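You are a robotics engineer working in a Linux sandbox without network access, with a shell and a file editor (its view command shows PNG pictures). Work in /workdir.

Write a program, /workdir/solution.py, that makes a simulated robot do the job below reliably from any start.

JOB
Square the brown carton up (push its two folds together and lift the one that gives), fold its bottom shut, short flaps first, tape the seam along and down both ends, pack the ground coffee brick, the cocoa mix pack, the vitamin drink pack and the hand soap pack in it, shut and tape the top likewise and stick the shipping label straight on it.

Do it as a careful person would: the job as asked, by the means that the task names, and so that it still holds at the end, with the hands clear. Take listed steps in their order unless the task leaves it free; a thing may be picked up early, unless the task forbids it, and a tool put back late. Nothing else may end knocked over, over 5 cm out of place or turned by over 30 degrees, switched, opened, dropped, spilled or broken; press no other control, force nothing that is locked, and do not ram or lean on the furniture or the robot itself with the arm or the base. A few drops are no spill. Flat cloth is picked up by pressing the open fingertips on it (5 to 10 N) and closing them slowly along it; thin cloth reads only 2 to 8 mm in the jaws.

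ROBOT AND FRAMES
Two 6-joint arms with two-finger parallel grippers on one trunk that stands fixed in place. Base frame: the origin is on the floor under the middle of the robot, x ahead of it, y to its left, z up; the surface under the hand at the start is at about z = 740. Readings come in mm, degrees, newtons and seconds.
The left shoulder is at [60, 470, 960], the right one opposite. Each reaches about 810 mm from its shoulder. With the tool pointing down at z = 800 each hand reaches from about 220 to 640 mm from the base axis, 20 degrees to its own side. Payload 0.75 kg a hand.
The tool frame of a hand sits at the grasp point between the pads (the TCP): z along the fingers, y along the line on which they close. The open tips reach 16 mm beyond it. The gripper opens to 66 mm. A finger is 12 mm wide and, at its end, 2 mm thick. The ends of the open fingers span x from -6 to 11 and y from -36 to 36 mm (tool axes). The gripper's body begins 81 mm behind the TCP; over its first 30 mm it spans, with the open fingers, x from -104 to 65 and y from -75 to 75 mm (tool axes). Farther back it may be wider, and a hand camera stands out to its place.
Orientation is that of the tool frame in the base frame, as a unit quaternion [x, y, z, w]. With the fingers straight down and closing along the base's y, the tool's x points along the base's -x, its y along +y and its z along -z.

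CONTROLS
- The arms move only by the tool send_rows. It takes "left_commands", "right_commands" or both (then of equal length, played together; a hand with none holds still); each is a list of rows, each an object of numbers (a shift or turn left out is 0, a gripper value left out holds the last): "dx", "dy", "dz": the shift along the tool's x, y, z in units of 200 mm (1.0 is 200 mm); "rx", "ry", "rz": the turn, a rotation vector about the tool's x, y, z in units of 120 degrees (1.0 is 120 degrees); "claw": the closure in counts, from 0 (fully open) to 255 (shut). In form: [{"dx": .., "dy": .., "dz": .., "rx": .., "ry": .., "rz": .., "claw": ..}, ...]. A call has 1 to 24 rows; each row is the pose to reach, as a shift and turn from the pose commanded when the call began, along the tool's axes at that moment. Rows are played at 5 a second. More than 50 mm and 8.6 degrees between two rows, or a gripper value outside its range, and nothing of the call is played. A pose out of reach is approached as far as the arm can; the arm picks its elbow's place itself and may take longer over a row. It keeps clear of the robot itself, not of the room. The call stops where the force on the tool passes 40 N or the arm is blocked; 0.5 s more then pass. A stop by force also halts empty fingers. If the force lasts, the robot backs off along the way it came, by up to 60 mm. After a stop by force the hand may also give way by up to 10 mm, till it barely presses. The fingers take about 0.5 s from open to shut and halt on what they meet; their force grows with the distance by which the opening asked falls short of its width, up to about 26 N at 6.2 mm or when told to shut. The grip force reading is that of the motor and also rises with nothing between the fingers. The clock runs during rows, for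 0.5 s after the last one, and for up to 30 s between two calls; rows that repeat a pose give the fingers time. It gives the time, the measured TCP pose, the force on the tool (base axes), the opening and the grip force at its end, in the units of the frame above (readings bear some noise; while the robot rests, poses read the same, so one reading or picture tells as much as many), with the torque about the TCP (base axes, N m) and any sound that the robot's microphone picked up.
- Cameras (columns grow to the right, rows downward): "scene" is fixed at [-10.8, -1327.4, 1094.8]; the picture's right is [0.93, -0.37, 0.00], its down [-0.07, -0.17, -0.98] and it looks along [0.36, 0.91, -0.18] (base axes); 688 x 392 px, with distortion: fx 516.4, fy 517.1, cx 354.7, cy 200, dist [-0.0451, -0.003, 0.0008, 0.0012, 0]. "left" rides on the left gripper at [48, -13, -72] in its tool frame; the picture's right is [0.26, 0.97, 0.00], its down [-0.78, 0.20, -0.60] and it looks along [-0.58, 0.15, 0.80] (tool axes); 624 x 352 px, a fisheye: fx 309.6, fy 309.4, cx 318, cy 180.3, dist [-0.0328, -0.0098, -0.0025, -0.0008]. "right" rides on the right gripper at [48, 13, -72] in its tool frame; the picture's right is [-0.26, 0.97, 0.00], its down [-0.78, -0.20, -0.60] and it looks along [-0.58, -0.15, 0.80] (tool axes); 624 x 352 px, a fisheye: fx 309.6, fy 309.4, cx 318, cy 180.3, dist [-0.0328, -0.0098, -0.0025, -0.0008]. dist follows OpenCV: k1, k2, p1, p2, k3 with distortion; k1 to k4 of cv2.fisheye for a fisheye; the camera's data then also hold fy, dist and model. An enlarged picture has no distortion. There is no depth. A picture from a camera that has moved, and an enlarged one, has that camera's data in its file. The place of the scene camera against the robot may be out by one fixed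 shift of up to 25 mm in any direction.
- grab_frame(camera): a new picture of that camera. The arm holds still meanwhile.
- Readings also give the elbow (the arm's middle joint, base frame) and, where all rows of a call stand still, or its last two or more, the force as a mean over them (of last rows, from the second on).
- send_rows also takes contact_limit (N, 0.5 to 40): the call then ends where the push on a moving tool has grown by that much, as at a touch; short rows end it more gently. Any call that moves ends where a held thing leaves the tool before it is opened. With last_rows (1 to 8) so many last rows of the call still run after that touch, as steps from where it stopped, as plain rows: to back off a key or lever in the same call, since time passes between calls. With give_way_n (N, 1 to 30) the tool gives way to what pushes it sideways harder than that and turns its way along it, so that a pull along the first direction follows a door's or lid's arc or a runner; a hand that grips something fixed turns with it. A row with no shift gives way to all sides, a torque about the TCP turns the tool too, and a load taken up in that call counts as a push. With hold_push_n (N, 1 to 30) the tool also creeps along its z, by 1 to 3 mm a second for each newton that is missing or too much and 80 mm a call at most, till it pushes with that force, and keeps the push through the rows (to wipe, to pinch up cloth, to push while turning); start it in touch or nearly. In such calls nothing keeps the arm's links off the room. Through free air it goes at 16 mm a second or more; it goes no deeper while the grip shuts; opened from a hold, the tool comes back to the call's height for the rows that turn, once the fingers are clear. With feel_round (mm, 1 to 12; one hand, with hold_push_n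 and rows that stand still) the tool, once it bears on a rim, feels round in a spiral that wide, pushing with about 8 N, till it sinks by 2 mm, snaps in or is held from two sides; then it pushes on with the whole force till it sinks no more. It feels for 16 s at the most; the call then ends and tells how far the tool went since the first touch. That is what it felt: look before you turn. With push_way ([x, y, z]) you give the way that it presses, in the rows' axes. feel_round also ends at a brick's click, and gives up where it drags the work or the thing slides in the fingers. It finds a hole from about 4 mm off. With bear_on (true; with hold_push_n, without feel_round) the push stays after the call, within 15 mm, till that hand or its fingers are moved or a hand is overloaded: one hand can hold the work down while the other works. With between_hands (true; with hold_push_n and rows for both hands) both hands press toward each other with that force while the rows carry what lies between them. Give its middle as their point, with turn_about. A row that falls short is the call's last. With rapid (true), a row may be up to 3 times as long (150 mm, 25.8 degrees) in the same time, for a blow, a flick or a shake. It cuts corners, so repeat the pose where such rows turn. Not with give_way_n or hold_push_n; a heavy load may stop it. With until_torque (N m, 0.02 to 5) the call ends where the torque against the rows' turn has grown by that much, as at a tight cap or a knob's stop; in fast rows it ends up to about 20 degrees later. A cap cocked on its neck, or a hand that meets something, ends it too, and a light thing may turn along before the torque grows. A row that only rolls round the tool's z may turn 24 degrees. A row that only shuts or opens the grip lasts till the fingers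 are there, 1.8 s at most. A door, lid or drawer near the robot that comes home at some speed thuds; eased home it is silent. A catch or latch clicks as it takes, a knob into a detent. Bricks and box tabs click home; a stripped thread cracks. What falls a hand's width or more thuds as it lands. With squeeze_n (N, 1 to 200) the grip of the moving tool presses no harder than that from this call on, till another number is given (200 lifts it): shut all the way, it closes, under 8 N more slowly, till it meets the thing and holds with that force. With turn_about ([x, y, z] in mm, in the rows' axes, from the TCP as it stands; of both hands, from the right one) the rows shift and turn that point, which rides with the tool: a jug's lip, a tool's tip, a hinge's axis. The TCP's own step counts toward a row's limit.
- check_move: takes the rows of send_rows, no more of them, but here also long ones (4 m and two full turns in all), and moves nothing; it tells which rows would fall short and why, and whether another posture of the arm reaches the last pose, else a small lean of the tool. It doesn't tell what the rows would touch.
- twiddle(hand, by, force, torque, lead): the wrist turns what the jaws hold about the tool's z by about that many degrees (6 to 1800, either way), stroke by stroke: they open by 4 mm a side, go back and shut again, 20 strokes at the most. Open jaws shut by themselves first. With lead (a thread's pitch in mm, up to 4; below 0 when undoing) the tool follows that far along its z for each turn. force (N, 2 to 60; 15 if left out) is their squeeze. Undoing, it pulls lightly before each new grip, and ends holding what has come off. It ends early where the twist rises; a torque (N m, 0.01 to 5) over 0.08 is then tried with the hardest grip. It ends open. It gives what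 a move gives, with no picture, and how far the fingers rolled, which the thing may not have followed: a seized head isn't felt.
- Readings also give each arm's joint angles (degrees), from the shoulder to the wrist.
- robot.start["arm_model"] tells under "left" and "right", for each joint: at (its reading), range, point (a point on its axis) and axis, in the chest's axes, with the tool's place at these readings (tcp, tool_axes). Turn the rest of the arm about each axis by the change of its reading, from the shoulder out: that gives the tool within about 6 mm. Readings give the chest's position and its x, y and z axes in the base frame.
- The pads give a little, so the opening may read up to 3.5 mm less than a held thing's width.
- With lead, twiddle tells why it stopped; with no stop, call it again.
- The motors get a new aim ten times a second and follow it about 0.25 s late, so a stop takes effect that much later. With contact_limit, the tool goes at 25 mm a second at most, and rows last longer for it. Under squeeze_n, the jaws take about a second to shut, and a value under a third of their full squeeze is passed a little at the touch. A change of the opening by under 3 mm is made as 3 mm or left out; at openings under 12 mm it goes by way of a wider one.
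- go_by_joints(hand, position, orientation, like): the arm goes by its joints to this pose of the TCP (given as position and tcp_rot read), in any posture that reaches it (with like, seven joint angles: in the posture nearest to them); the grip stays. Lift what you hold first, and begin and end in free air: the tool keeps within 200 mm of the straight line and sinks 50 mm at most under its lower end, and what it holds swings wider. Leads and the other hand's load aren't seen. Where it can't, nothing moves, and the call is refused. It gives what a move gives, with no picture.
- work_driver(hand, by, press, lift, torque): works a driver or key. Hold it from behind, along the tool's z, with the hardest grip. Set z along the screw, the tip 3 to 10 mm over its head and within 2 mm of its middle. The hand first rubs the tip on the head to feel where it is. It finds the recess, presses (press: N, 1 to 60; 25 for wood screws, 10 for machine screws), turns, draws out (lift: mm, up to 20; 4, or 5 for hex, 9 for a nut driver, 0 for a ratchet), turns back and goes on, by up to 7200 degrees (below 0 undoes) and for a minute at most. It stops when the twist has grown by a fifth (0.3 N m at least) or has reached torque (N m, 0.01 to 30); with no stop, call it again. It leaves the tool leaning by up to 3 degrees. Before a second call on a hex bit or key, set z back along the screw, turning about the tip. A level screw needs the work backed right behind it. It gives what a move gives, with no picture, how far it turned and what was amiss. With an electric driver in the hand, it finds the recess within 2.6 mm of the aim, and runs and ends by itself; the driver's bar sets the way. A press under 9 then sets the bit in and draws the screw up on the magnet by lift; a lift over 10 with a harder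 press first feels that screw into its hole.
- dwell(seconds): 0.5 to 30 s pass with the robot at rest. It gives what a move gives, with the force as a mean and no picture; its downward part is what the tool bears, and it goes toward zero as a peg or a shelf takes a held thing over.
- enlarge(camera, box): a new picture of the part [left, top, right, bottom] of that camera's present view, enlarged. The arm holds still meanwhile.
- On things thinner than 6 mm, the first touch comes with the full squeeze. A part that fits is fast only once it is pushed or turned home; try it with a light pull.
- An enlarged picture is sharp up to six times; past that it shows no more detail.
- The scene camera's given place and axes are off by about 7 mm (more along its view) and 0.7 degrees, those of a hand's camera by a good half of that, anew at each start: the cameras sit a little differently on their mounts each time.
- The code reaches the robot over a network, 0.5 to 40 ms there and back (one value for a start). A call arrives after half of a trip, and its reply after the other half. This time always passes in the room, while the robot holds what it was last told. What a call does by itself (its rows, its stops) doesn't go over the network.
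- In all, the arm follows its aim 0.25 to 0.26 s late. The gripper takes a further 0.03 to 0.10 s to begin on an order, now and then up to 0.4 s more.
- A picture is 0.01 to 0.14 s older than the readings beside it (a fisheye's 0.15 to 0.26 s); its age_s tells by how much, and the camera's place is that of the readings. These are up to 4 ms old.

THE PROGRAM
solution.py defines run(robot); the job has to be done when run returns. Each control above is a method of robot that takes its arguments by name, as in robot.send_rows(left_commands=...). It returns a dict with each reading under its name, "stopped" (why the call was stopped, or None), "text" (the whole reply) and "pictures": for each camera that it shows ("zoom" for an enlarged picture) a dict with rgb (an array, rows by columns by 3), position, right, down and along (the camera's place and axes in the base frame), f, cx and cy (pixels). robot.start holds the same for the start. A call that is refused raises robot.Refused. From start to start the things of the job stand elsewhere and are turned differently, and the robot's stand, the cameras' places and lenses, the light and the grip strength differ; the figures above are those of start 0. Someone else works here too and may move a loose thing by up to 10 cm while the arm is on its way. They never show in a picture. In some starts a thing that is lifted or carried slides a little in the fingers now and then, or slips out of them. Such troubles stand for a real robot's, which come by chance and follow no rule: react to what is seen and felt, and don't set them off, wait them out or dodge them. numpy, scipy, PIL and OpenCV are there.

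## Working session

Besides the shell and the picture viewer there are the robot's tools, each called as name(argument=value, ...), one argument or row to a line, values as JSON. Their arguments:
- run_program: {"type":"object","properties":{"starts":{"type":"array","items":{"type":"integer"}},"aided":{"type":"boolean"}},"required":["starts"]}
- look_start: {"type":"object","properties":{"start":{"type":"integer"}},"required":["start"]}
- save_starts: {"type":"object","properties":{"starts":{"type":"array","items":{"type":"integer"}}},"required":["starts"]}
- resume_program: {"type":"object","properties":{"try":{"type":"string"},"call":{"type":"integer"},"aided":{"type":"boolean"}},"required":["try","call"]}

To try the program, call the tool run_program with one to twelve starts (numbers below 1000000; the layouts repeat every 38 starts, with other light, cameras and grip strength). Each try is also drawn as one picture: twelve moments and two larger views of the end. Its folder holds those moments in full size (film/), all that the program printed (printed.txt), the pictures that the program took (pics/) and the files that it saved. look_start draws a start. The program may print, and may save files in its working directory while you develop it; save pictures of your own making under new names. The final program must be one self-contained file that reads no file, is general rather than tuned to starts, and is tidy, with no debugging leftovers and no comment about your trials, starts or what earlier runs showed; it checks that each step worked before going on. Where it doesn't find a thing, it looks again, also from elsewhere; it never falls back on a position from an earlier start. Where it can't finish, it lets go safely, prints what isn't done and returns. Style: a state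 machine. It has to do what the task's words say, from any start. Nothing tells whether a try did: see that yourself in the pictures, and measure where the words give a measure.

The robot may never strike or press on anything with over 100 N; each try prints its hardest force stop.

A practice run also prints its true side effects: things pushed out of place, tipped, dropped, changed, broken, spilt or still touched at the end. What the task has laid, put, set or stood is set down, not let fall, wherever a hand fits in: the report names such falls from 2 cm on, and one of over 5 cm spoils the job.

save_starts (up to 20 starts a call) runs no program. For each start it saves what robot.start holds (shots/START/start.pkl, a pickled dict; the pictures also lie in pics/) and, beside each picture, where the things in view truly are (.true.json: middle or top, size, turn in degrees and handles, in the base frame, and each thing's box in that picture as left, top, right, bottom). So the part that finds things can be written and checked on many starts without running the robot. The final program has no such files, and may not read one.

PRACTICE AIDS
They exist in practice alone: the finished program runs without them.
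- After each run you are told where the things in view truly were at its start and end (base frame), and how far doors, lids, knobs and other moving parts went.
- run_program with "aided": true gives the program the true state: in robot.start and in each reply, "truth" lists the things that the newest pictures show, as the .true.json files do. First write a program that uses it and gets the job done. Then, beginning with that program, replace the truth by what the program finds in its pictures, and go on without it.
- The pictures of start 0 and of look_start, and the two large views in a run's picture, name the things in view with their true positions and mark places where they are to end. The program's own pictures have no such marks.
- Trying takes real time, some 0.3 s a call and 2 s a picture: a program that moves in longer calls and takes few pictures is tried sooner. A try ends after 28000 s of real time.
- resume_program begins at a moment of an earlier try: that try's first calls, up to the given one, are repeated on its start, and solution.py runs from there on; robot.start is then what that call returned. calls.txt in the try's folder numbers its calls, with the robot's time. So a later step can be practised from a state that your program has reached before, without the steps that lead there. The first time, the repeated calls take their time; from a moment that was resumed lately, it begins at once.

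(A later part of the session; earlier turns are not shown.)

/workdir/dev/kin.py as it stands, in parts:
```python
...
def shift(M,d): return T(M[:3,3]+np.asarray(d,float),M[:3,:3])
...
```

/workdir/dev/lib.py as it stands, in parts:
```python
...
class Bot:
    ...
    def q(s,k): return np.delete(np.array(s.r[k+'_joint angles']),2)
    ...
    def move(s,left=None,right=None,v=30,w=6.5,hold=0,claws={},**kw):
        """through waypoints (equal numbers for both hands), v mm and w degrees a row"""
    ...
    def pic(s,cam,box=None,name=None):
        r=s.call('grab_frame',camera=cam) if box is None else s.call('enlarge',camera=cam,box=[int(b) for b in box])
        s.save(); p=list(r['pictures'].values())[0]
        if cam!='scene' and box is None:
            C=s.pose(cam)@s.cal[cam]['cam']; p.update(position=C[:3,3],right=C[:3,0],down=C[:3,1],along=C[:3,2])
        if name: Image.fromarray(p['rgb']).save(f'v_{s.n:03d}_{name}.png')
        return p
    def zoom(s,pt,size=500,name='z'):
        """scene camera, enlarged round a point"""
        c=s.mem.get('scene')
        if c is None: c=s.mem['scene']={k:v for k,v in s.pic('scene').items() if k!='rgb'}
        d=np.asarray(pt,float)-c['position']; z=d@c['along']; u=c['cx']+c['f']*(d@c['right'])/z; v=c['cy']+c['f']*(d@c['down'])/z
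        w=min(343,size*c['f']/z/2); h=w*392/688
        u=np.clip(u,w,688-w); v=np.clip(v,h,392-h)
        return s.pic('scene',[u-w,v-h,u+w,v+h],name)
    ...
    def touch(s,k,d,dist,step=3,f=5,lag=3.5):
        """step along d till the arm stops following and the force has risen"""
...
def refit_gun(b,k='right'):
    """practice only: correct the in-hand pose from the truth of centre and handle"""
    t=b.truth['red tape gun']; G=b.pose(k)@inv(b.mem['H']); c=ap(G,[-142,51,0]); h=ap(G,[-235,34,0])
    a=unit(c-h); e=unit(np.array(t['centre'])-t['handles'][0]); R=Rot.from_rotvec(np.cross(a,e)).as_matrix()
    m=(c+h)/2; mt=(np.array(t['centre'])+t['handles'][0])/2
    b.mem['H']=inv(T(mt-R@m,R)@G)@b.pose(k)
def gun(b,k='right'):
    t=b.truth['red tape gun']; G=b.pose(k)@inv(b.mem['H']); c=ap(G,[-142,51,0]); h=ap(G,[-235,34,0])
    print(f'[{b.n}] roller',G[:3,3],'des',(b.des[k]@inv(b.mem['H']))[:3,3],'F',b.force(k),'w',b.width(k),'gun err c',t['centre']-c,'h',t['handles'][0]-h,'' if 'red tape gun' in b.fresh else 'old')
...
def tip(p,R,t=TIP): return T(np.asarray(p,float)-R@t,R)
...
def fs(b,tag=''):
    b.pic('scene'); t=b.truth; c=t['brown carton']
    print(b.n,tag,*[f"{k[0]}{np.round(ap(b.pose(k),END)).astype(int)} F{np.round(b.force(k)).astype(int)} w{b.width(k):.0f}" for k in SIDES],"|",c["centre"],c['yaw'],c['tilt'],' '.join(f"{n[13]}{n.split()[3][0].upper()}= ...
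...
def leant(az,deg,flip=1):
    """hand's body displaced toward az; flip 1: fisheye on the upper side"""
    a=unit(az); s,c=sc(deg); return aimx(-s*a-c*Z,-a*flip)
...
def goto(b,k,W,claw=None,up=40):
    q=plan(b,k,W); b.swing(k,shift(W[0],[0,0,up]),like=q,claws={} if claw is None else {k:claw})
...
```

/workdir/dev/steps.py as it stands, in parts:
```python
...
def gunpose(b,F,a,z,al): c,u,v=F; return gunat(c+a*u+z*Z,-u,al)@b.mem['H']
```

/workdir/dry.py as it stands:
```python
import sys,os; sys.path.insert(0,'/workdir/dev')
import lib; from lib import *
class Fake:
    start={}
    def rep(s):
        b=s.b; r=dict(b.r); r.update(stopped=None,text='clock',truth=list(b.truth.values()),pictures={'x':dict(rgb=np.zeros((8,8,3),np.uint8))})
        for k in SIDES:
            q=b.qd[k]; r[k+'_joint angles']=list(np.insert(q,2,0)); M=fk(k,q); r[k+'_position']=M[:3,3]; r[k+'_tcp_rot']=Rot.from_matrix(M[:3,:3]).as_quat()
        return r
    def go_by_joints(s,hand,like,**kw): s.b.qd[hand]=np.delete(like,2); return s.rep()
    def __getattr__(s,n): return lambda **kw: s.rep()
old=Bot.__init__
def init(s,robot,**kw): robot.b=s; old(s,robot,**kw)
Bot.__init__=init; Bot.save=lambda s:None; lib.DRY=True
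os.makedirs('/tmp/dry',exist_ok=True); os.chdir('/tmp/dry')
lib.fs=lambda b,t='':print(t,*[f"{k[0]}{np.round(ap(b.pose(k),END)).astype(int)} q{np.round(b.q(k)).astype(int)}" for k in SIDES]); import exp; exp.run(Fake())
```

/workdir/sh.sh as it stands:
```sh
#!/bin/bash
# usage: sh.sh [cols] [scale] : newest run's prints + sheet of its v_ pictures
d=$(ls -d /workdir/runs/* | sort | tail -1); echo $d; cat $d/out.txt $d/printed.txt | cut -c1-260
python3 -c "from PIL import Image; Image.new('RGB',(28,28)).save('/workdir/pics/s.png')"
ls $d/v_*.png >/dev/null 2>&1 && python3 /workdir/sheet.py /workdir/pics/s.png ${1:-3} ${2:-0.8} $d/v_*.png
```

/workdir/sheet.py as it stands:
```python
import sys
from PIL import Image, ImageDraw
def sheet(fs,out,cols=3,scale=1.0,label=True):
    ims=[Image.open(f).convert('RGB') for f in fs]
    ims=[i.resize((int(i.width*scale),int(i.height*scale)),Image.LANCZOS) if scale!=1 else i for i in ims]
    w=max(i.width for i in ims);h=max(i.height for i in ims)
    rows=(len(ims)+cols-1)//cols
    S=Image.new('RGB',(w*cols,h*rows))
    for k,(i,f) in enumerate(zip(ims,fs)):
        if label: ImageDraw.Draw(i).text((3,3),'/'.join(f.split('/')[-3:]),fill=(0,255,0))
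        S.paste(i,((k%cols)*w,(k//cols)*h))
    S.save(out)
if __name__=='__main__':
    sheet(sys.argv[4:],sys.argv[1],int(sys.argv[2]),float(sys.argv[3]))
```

View /workdir/pics/s.png

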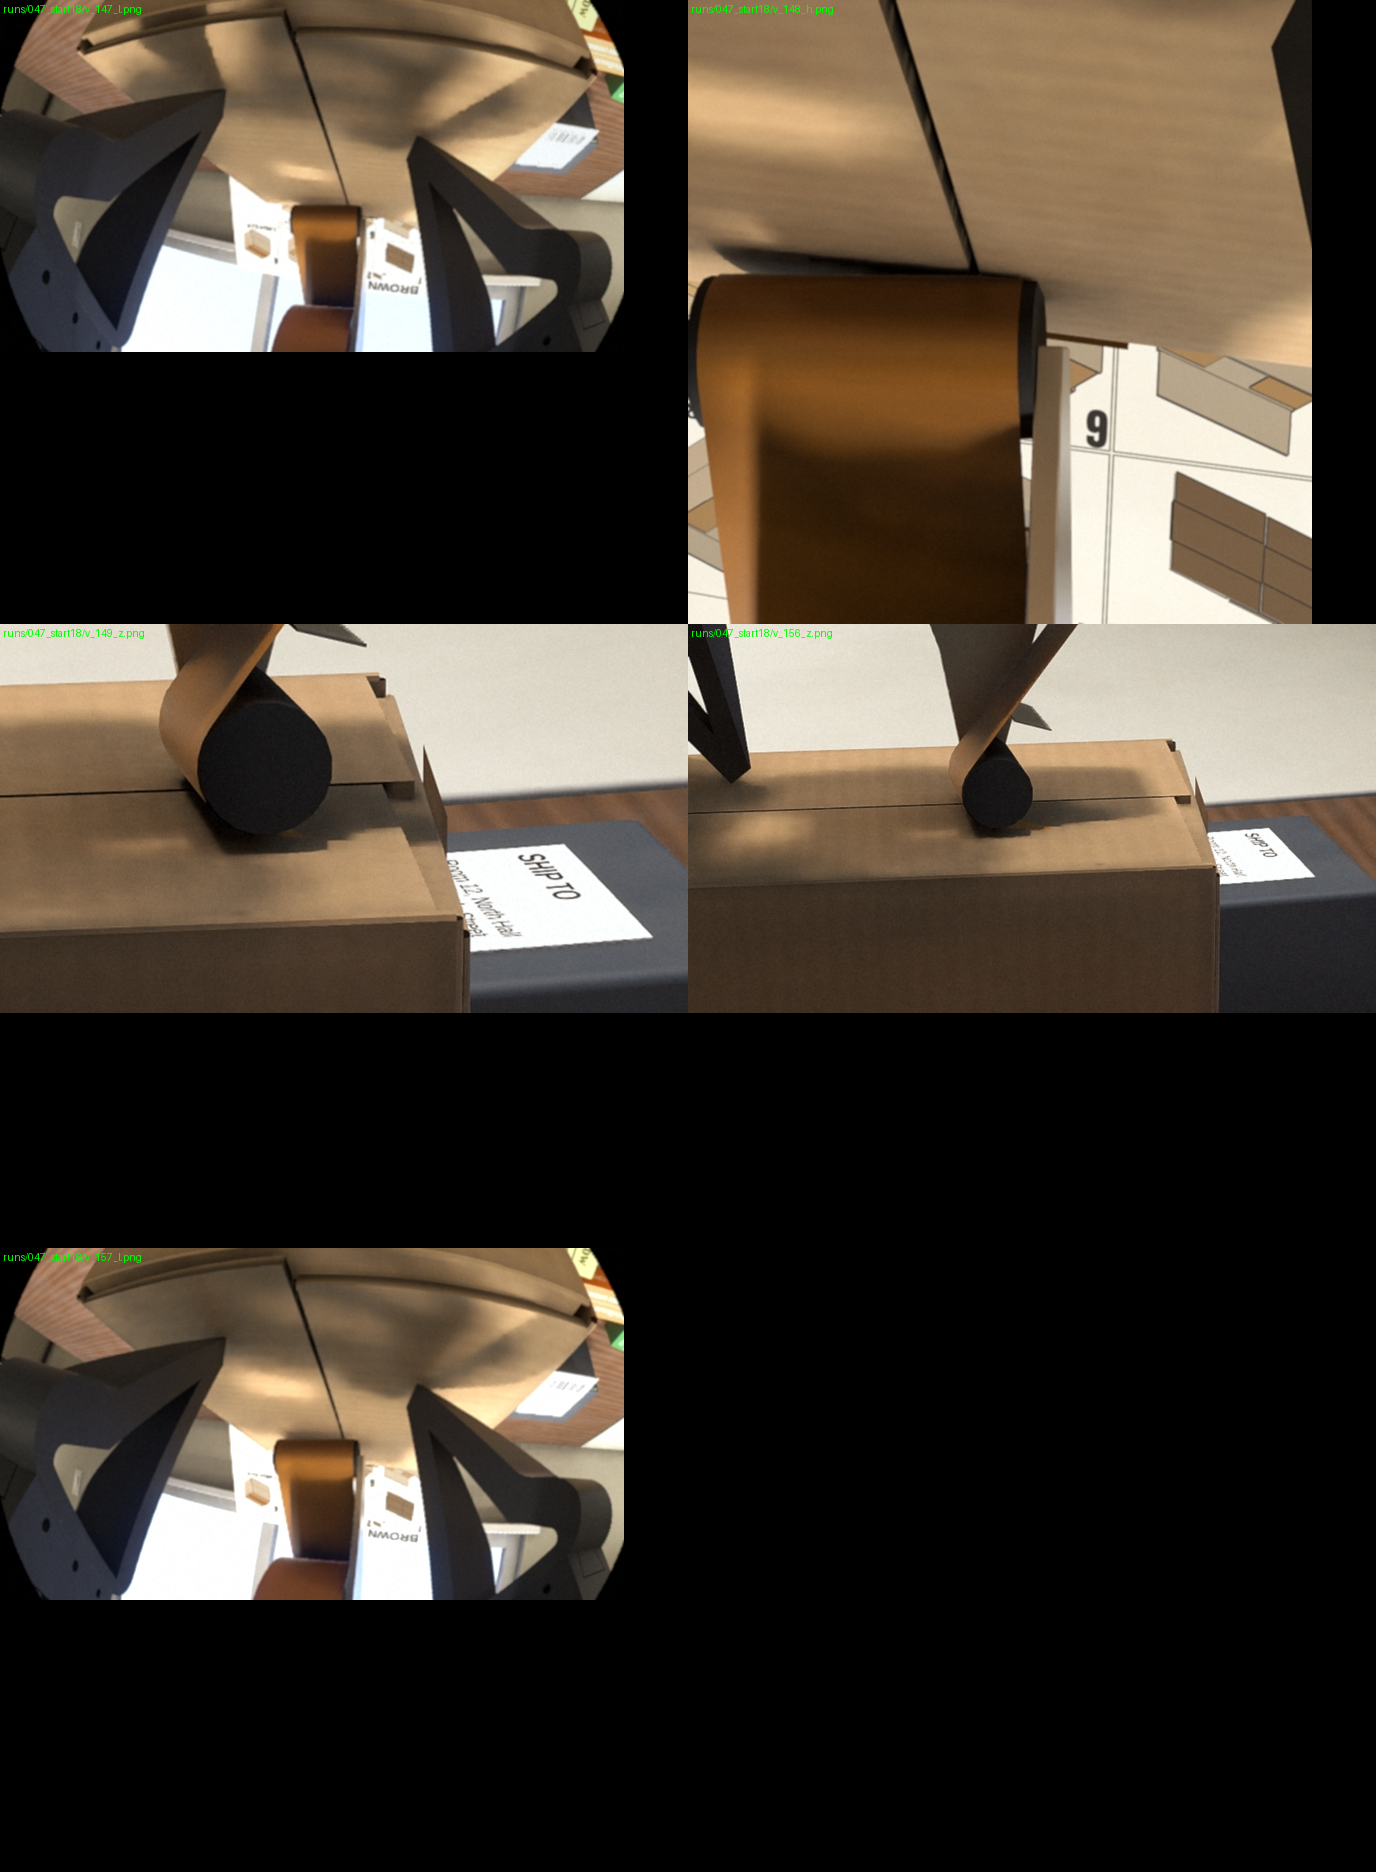

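```bash
cd /workdir
cat > dev/exp.py <<'E'
from steps import *
def run(robot):
    b=Bot(robot,cal=18,resume=('047_start18',157)); b.verb=260; k='right'; l='left'
    F=b.mem['F']; c,u,v=F; ro=inv(b.mem['H'])[:3,3]
    def P(*a): return shift(gunpose(b,F,*a),12*v)
    b.push[k]=[]; b.move(right=[P(35,35,68),P(110,35,68)],v=12); b.pic('scene'); gun(b)
    b.push[k]=[(-6*Z,ro)]; b.move(right=P(110,17,68),v=5); b.pic('scene'); gun(b); b.zoom(c+80*u,250)
    for a in (100,85,60,30):
        b.move(right=P(a,17,68),v=4); b.pic('scene'); gun(b)
    b.zoom(c+70*u,250); b.pic(l,name='l')
E

```

```text
(no output)
```

resume_program(
  try="047_start18",
  call=157,
  aided=true,
)

```text
start 18: the program ran to its end; ended at 224 s after 15 calls; force stops 0; side effects: wj carton back bottom is still touched; wj carton front bottom is still touched; wj gun is still touched; picture: runs/048_start18/film.png
truly, at the start (base frame, mm): brown carton middle [420.0, -135.0, 742.0], turned -90.0 degrees; ground coffee brick middle [335.0, 60.0, 760.0], turned 0.0 degrees; brown carton inside top [375.0, -135.0, 818.0], turned -90.0 degrees; cocoa mix pack middle [321.0, 220.0, 758.0], turned 137.0 degrees; vitamin drink pack middle [428.0, 107.0, 755.0], turned -84.0 degrees; hand soap pack middle [451.0, 198.0, 755.0], turned 174.0 degrees; shipping label middle [545.0, 100.0, 815.0], turned -90.0 degrees; brown carton front bottom flap middle [331.0, -135.0, 742.0], turned to 0.0 degrees (shut 90.0, open 0.0); brown carton left bottom flap middle [335.0, -100.0, 748.0], turned to 0.0 degrees (shut 90.0, open 0.0); label feeder middle [571.0, 100.0, 777.0], turned -90.0 degrees; brown carton left wall middle [420.0, -100.0, 748.0], turned to 2.0 degrees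 (shut 90.0, open 0.0); brown carton back bottom flap middle [331.0, -285.0, 751.0], turned to 0.0 degrees (shut 90.0, open 0.0); brown carton back wall middle [420.0, -285.0, 751.0], turned to 178.0 degrees (shut 90.0, open 0.0); brown carton right bottom flap middle [335.0, -320.0, 744.0], turned to -0.0 degrees (shut 90.0, open 0.0); brown carton left top flap middle [505.0, -100.0, 748.0], turned to 0.0 degrees (shut 90.0, open 0.0); brown carton front top flap middle [509.0, -135.0, 742.0], turned to 0.0 degrees (shut 90.0, open 0.0)
truly, at the end (base frame, mm): brown carton middle [395.0, -35.0, 866.0], turned 173.0 degrees; ground coffee brick middle [335.0, 60.0, 760.0], turned 0.0 degrees; brown carton inside top [386.0, -112.0, 911.0], turned 173.0 degrees; cocoa mix pack middle [321.0, 220.0, 758.0], turned 137.0 degrees; vitamin drink pack middle [419.0, 130.0, 755.0], turned -85.0 degrees; hand soap pack middle [451.0, 198.0, 755.0], turned 174.0 degrees; shipping label middle [545.0, 100.0, 815.0], turned -90.0 degrees; brown carton right bottom flap middle [310.0, -104.0, 913.0], turned to 90.0 degrees (shut 90.0, open 0.0); red tape gun middle [404.0, -106.0, 1079.0], turned -28.0 degrees; brown carton right wall middle [272.0, -98.0, 866.0], turned to 87.4 degrees (shut 90.0, open 0.0); brown carton back bottom flap middle [375.0, -149.0, 917.0], turned to 90.3 degrees (shut 90.0, open 0.0); brown carton front bottom flap middle [391.0, -73.0, 917.0], turned to 90.3 degrees (shut 90.0, open 0.0); brown carton back wall middle [371.0, -187.0, 866.0], turned to 92.6 degrees (shut 90.0, open 0.0); brown carton left bottom flap middle [456.0, -118.0, 913.0], turned to 90.0 degrees (shut 90.0, open 0.0); brown carton right top flap middle [272.0, -98.0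, 781.0], turned to -0.0 degrees (shut 90.0, open 0.0); brown carton back top flap middle [371.0, -186.0, 778.0], turned to 2.3 degrees (shut 90.0, open 0.0)
truly, parts that move: brown carton front bottom flap turns from 90 (shut) to 0 (open) degrees: 0 at the start, 0 to 90.3 on the way, 90.3 at the end; brown carton left bottom flap turns from 90 (shut) to 0 (open) degrees: 0 at the start, 0 to 90 on the way, 90 at the end; brown carton left wall turns from 90 (shut) to 0 (open) degrees: 2 at the start, 2 to 2 on the way, 2 at the end; brown carton back bottom flap turns from 90 (shut) to 0 (open) degrees: 0 at the start, 0 to 90.3 on the way, 90.3 at the end; brown carton back wall turns from 90 (shut) to 0 (open) degrees: 178 at the start, 92.6 to 178 on the way, 92.6 at the end; brown carton right bottom flap turns from 90 (shut) to 0 (open) degrees: -0 at the start, -0 to 90 on the way, 90 at the end; brown carton left top flap turns from 90 (shut) to 0 (open) degrees: 0 at the start, 0 to 0 on the way, 0 at the end; brown carton front top flap turns from 90 (shut) to 0 (open) degrees: 0 at the start, 0 to 0 on the way, 0 at the end
```

```bash
cd /workdir; ./sh.sh 2 1 | grep -v plan
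```

```text
/workdir/runs/048_start18
   ! 158 ['heard: snap']
[159] roller [ 491.7 -115.7  950.7] des [ 495.1 -111.6  952. ] F [-4.7 -2.3 -6.5] w 21.8 gun err c [-5.4 -1.7 -5.5] h [ 8.9 -1.4  1.6] 
   ! 160 ['heard: rip']
[161] roller [ 491.7 -111.8  933.8] des [ 495.1 -111.6  934. ] F [ 4.   1.  13.7] w 21.8 gun err c [-6.4 -2.3 -6.7] h [9.8 0.8 1.7] 
[164] roller [ 481.9 -113.2  934.4] des [ 485.2 -110.4  934. ] F [5.1 1.8 5.8] w 21.8 gun err c [-6.2 -2.8 -6.2] h [9.4 0.8 2. ] 
   ! 165 ['heard: rip']
[166] roller [ 467.4 -112.   934. ] des [ 470.3 -108.6  934. ] F [5.3 1.9 5.3] w 21.8 gun err c [-5.5 -3.2 -5.8] h [9.2 0.3 2.5] 
   ! 167 ['heard: rip']
[168] roller [ 442.1 -109.6  933.7] des [ 445.5 -105.6  934. ] F [5.  2.5 4.7] w 21.8 gun err c [-5.  -3.2 -5.5] h [ 9.7 -0.2  1.9] 
   ! 169 ['heard: rip']
[170] roller [ 413.1 -106.8  933.4] des [ 415.7 -101.9  934. ] F [4.6 1.9 5. ] w 21.8 gun err c [-5.5 -3.  -5.2] h [9.5 0.2 2.4] 
```

View /workdir/pics/s.png

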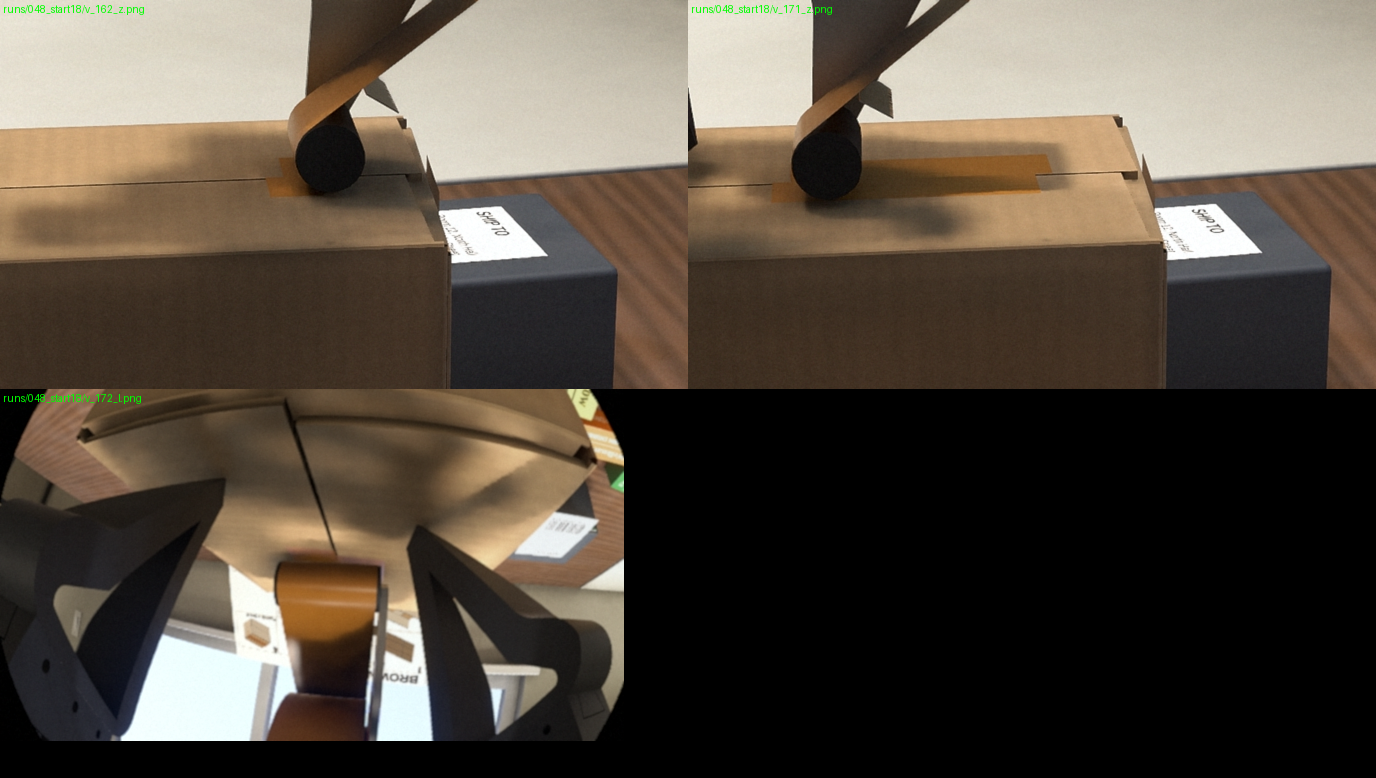

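```bash
cd /workdir
cat > dev/exp.py <<'E'
from steps import *
def run(robot):
    b=Bot(robot,cal=18,resume=('048_start18',170)); b.verb=260; k='right'; l='left'
    F=b.mem['F']; c,u,v=F; refit_gun(b); gun(b); ro=inv(b.mem['H'])[:3,3]
    G=b.des[k]@inv(b.mem['H']); print((G[:3,3]-c)@np.array([u,v,Z]).T,np.degrees(np.arcsin(-G[2,0])))
    y0=(G[:3,3]-c)@v
    def P(*a): return shift(gunpose(b,F,*a),y0*v)
    b.push[l]=[]; b.move(left=[shift(b.des[l],35*Z),shift(b.des[l],35*Z+130*v)],v=15); fs(b,'left off')
    W=[tip(c+20*u+y*v+z*Z,leant(v,40,1),END) for y,z in ((120,50),(52,25),(52,3))]
    goto(b,l,W,255,0); b.move(left=W[1],v=15); b.push[l]=[(-10*Z,END)]; b.move(left=W[2],v=6); fs(b,'left on')
    b.push[k]=[(-6*Z,ro)]
    for a,al in ((-30,70),(-60,58),(-90,45),(-108,38)):
        b.move(right=P(a,17,al),v=4,w=1.5); b.pic('scene'); gun(b); print(b.q(k))
    b.zoom(c-80*u,300)
    b.push[k]=[(-4*Z+3*u,ro)]; b.move(right=P(-121,12,36),v=3); b.pic('scene'); gun(b)
    b.push[k]=[(5*u,ro)]
    for z in (2,-15,-35,-55): b.move(right=P(-124,z,34),v=4); b.pic('scene'); gun(b)
    b.zoom(c-110*u,300); print(b.q(k))
    for al in (42,50,58): b.move(right=P(-124,-55,al),v=4,w=2); b.pic('scene'); gun(b)
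    b.zoom(c-110*u,300); fs(b)
E
python3 dry.py | cut -c1-150
```

```text
[170] roller [ 381.  -112.7  930.2] des [ 383.7 -107.9  930.3] F [4.6 1.9 5. ] w 21.8 gun err c [ 0.  -0.  -0.2] h [-0.   0.   0.2] 
[-1.   2.3 13.3] 77.57910174656396
left off l[342  28 955] q[ 66  14  97 -33  43  62] r[ 383  -76 1117] q[ 35   0  96  55  48 -80]
   plan left (29, 4, array([ 40,  29,  72,  41,  59, 111]), array([ 46,  41,  61,  39,  55, 116]))
left on l[411 -61 920] q[ 46  41  61  39  55 116] r[ 383  -76 1117] q[ 35   0  96  55  48 -80]
[176] roller [ 353.  -104.4  945. ] des [ 355.  -104.4  934. ] F [4.6 1.9 5. ] w 21.8 gun err c [ 51.6  -1.7 -16.9] h [ 65.1   3.6 -10.5] 
[ 41.4  -9.8 108.8  57.8  37.4 -87.4]
[178] roller [ 323.2 -100.8  945. ] des [ 325.2 -100.8  934. ] F [4.6 1.9 5. ] w 21.8 gun err c [112.6  -9.1 -13.4] h [141.8  -5.7   4.7] 
[ 55.9 -18.1 120.3  41.6  18.9 -77.9]
[180] roller [293.4 -97.2 945. ] des [295.4 -97.2 934. ] F [4.6 1.9 5. ] w 21.8 gun err c [174.5 -16.6  -2.5] h [217.7 -14.9  31.8] 
[ 74.9 -21.1 129.4 -76.1  16.2  34.1]
[182] roller [275.6 -95.  945. ] des [277.6 -95.  934. ] F [4.6 1.9 5. ] w 21.8 gun err c [208.4 -20.7   6.4] h [257.5 -19.7  50.5] 
[ 85.7 -19.7 132.8 -94.4  28.7  50.4]
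[185] roller [262.7 -93.5 940. ] des [264.7 -93.5 929. ] F [4.6 1.9 5. ] w 21.8 gun err c [225.6 -22.8  14.3] h [276.2 -22.   61.4] 
[187] roller [259.7 -93.1 930. ] des [261.7 -93.1 919. ] F [4.6 1.9 5. ] w 21.8 gun err c [232.9 -23.6  27.3] h [284.9 -23.1  77.4] 
[189] roller [259.7 -93.1 913. ] des [261.7 -93.1 902. ] F [4.6 1.9 5. ] w 21.8 gun err c [232.9 -23.6  44.3] h [284.9 -23.1  94.4] 
[191] roller [259.7 -93.1 893. ] des [261.7 -93.1 882. ] F [4.6 1.9 5. ] w 21.8 gun err c [232.9 -23.6  64.3] h [284.9 -23.1 114.4] 
[193] roller [259.7 -93.1 873. ] des [261.7 -93.1 862. ] F [4.6 1.9 5. ] w 21.8 gun err c [232.9 -23.6  84.3] h [284.9 -23.1 134.4] 
[  92.8   -8.1  141.5 -118.8   43.6   79.8]
[196] roller [259.7 -93.1 873. ] des [261.7 -93.1 862. ] F [4.6 1.9 5. ] w 21.8 gun err c [215.2 -21.5  73.1] h [261.1 -20.2 111.5] 
[198] roller [259.7 -93.1 873. ] des [261.7 -93.1 862. ] F [4.6 1.9 5. ] w 21.8 gun err c [196.2 -19.2  64.4] h [234.4 -17.   92.1] 
[200] roller [259.7 -93.1 873. ] des [261.7 -93.1 862. ] F [4.6 1.9 5. ] w 21.8 gun err c [176.1 -16.8  58.6] h [205.3 -13.4  76.7] 
 l[411 -61 920] q[ 46  41  61  39  55 116] r[ 200  -62 1038] q[  70  -17  134 -126    8   95]
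```

```bash
cd /workdir; ls; cat dev/kin.py
```

```text
an
dev
dry.py
pics
runs
sh.sh
sheet.py
shots
showtrue.py
solution.py
start0
import numpy as np
from scipy.spatial.transform import Rotation as Rot
X,Y,Z=np.eye(3)
def unit(v):
    v=np.asarray(v,float); return v/np.linalg.norm(v)
def rot(axis,deg): return Rot.from_rotvec(unit(axis)*np.radians(deg)).as_matrix()
def T(p=(0,0,0),R=None):
    M=np.eye(4); M[:3,3]=p
    if R is not None: M[:3,:3]=R
    return M
def inv(M):
    return T(-M[:3,:3].T@M[:3,3],M[:3,:3].T)
def ap(M,p): return np.asarray(p,float)@M[:3,:3].T+M[:3,3]
def aim(z,y):
    z=unit(z); y=np.asarray(y,float); y=unit(y-z*(y@z)); return np.column_stack([np.cross(y,z),y,z])
def aimx(z,x):
    z=unit(z); x=np.asarray(x,float); x=unit(x-z*(x@z)); return np.column_stack([x,np.cross(z,x),z])
DOWN=aim(-Z,Y)
def rv(R): return np.degrees(Rot.from_matrix(R).as_rotvec())
def ang(R): return float(np.linalg.norm(rv(R)))
def lerp(A,B,t):
    r=Rot.from_matrix(A[:3,:3].T@B[:3,:3]).as_rotvec()
    return T(A[:3,3]+(B[:3,3]-A[:3,3])*t,A[:3,:3]@Rot.from_rotvec(r*t).as_matrix())
def shift(M,d): return T(M[:3,3]+np.asarray(d,float),M[:3,:3])
def about(M,p,axis,deg):
    R=rot(axis,deg); p=np.asarray(p,float); return T(p+R@(M[:3,3]-p),R@M[:3,:3])
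SH={'left':np.array([60,470,960.]),'right':np.array([60,-470,960.])}
SG={'left':-1,'right':1}
LIM=np.array([[-175,175],[-104,70],[2,178],[-175,175],[-105,126],[-175,175]],float)
F0=np.array([[0,0,1],[0,1,0],[-1,0,0.]])   # tool axes in the wrist frame (x forward)
def fk(side,q,all=False):
    s=SG[side]
    R0=rot(Z,s*q[0]); R1=R0@rot(Y,q[1]); e=SH[side]+R1@[60,0,300.]
    R2=R1@rot(Y,q[2]-90); w=e+R2@[300.,0,0]
    R=R2@rot(X,s*q[3])@rot(Y,q[4])@rot(X,s*q[5])
    M=T(w+R@[200.,0,0],R@F0)
    return (M,e,w) if all else M
def ik(side,M):
    """both wrist solutions; None if out of reach"""
    s=SG[side]; w=M[:3,3]-200*M[:3,2]-SH[side]
    q0=np.degrees(np.arctan2(w[1],w[0])); r=np.hypot(w[0],w[1]); d=np.hypot(r,w[2])
    L1=np.hypot(60,300);L2=300
    if d>L1+L2-0.01 or d<30: return []
    a=np.degrees(np.arccos((L1**2+d*d-L2**2)/(2*L1*d))); b=np.degrees(np.arccos((L1**2+L2**2-d*d)/(2*L1*L2)))
    off=np.degrees(np.arctan2(60,300))
    q1=90-np.degrees(np.arctan2(w[2],r))-a-off; q2=180-b+off
    Rw=(rot(Z,q0)@rot(Y,q1+q2-90)).T@M[:3,:3]@F0.T
    q4=np.degrees(np.arccos(np.clip(Rw[0,0],-1,1)))
    q3=np.degrees(np.arctan2(Rw[1,0],-Rw[2,0])); q5=np.degrees(np.arctan2(Rw[0,1],Rw[0,2]))
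    wr=lambda a:(a+180)%360-180
    return [np.array([s*q0,q1,q2,s*q3,q4,s*q5]),np.array([s*q0,q1,q2,s*wr(q3+180),-q4,s*wr(q5+180)])]
def margin(q): return float(np.min(np.minimum(q-LIM[:,0],LIM[:,1]-q)))
def jac(side,q):
    """6x6: tool velocity (mm, rad) per rad of each joint"""
    s=SG[side]; R0=rot(Z,s*q[0]); R1=R0@rot(Y,q[1]); e=SH[side]+R1@[60,0,300.]
    R2=R1@rot(Y,q[2]-90); w=e+R2@[300.,0,0]; R3=R2@rot(X,s*q[3]); R4=R3@rot(Y,q[4]); p=w+R4@[200.,0,0]
    A=[s*Z,R0@Y,R0@Y,s*R2@X,R3@Y,s*R4@X]; P=[SH[side],SH[side],e,w,w,w]
    return np.array([np.r_[np.cross(a,p-o),a] for a,o in zip(A,P)]).T
def _cam(s):
    R=np.array([[.26*s,.97,0],[-.78,.2*s,-.6],[-.58,.15*s,.8]]).T; u,_,v=np.linalg.svd(R); return T([48,-13*s,-72],u@v)
CAM={'left':_cam(1),'right':_cam(-1)}
def look(side,target,along,roll,dist):
    """tool pose whose camera looks at target along a direction; roll: azimuth of tool x"""
    a=unit(along); x=rot(Z,roll)@X; C=CAM[side][:3,:3]
    A=aimx(a,x); B=aimx(C[:,2],X); R=A@B.T
    return T(np.asarray(target,float)-a*dist-R@CAM[side][:3,3],R)
```

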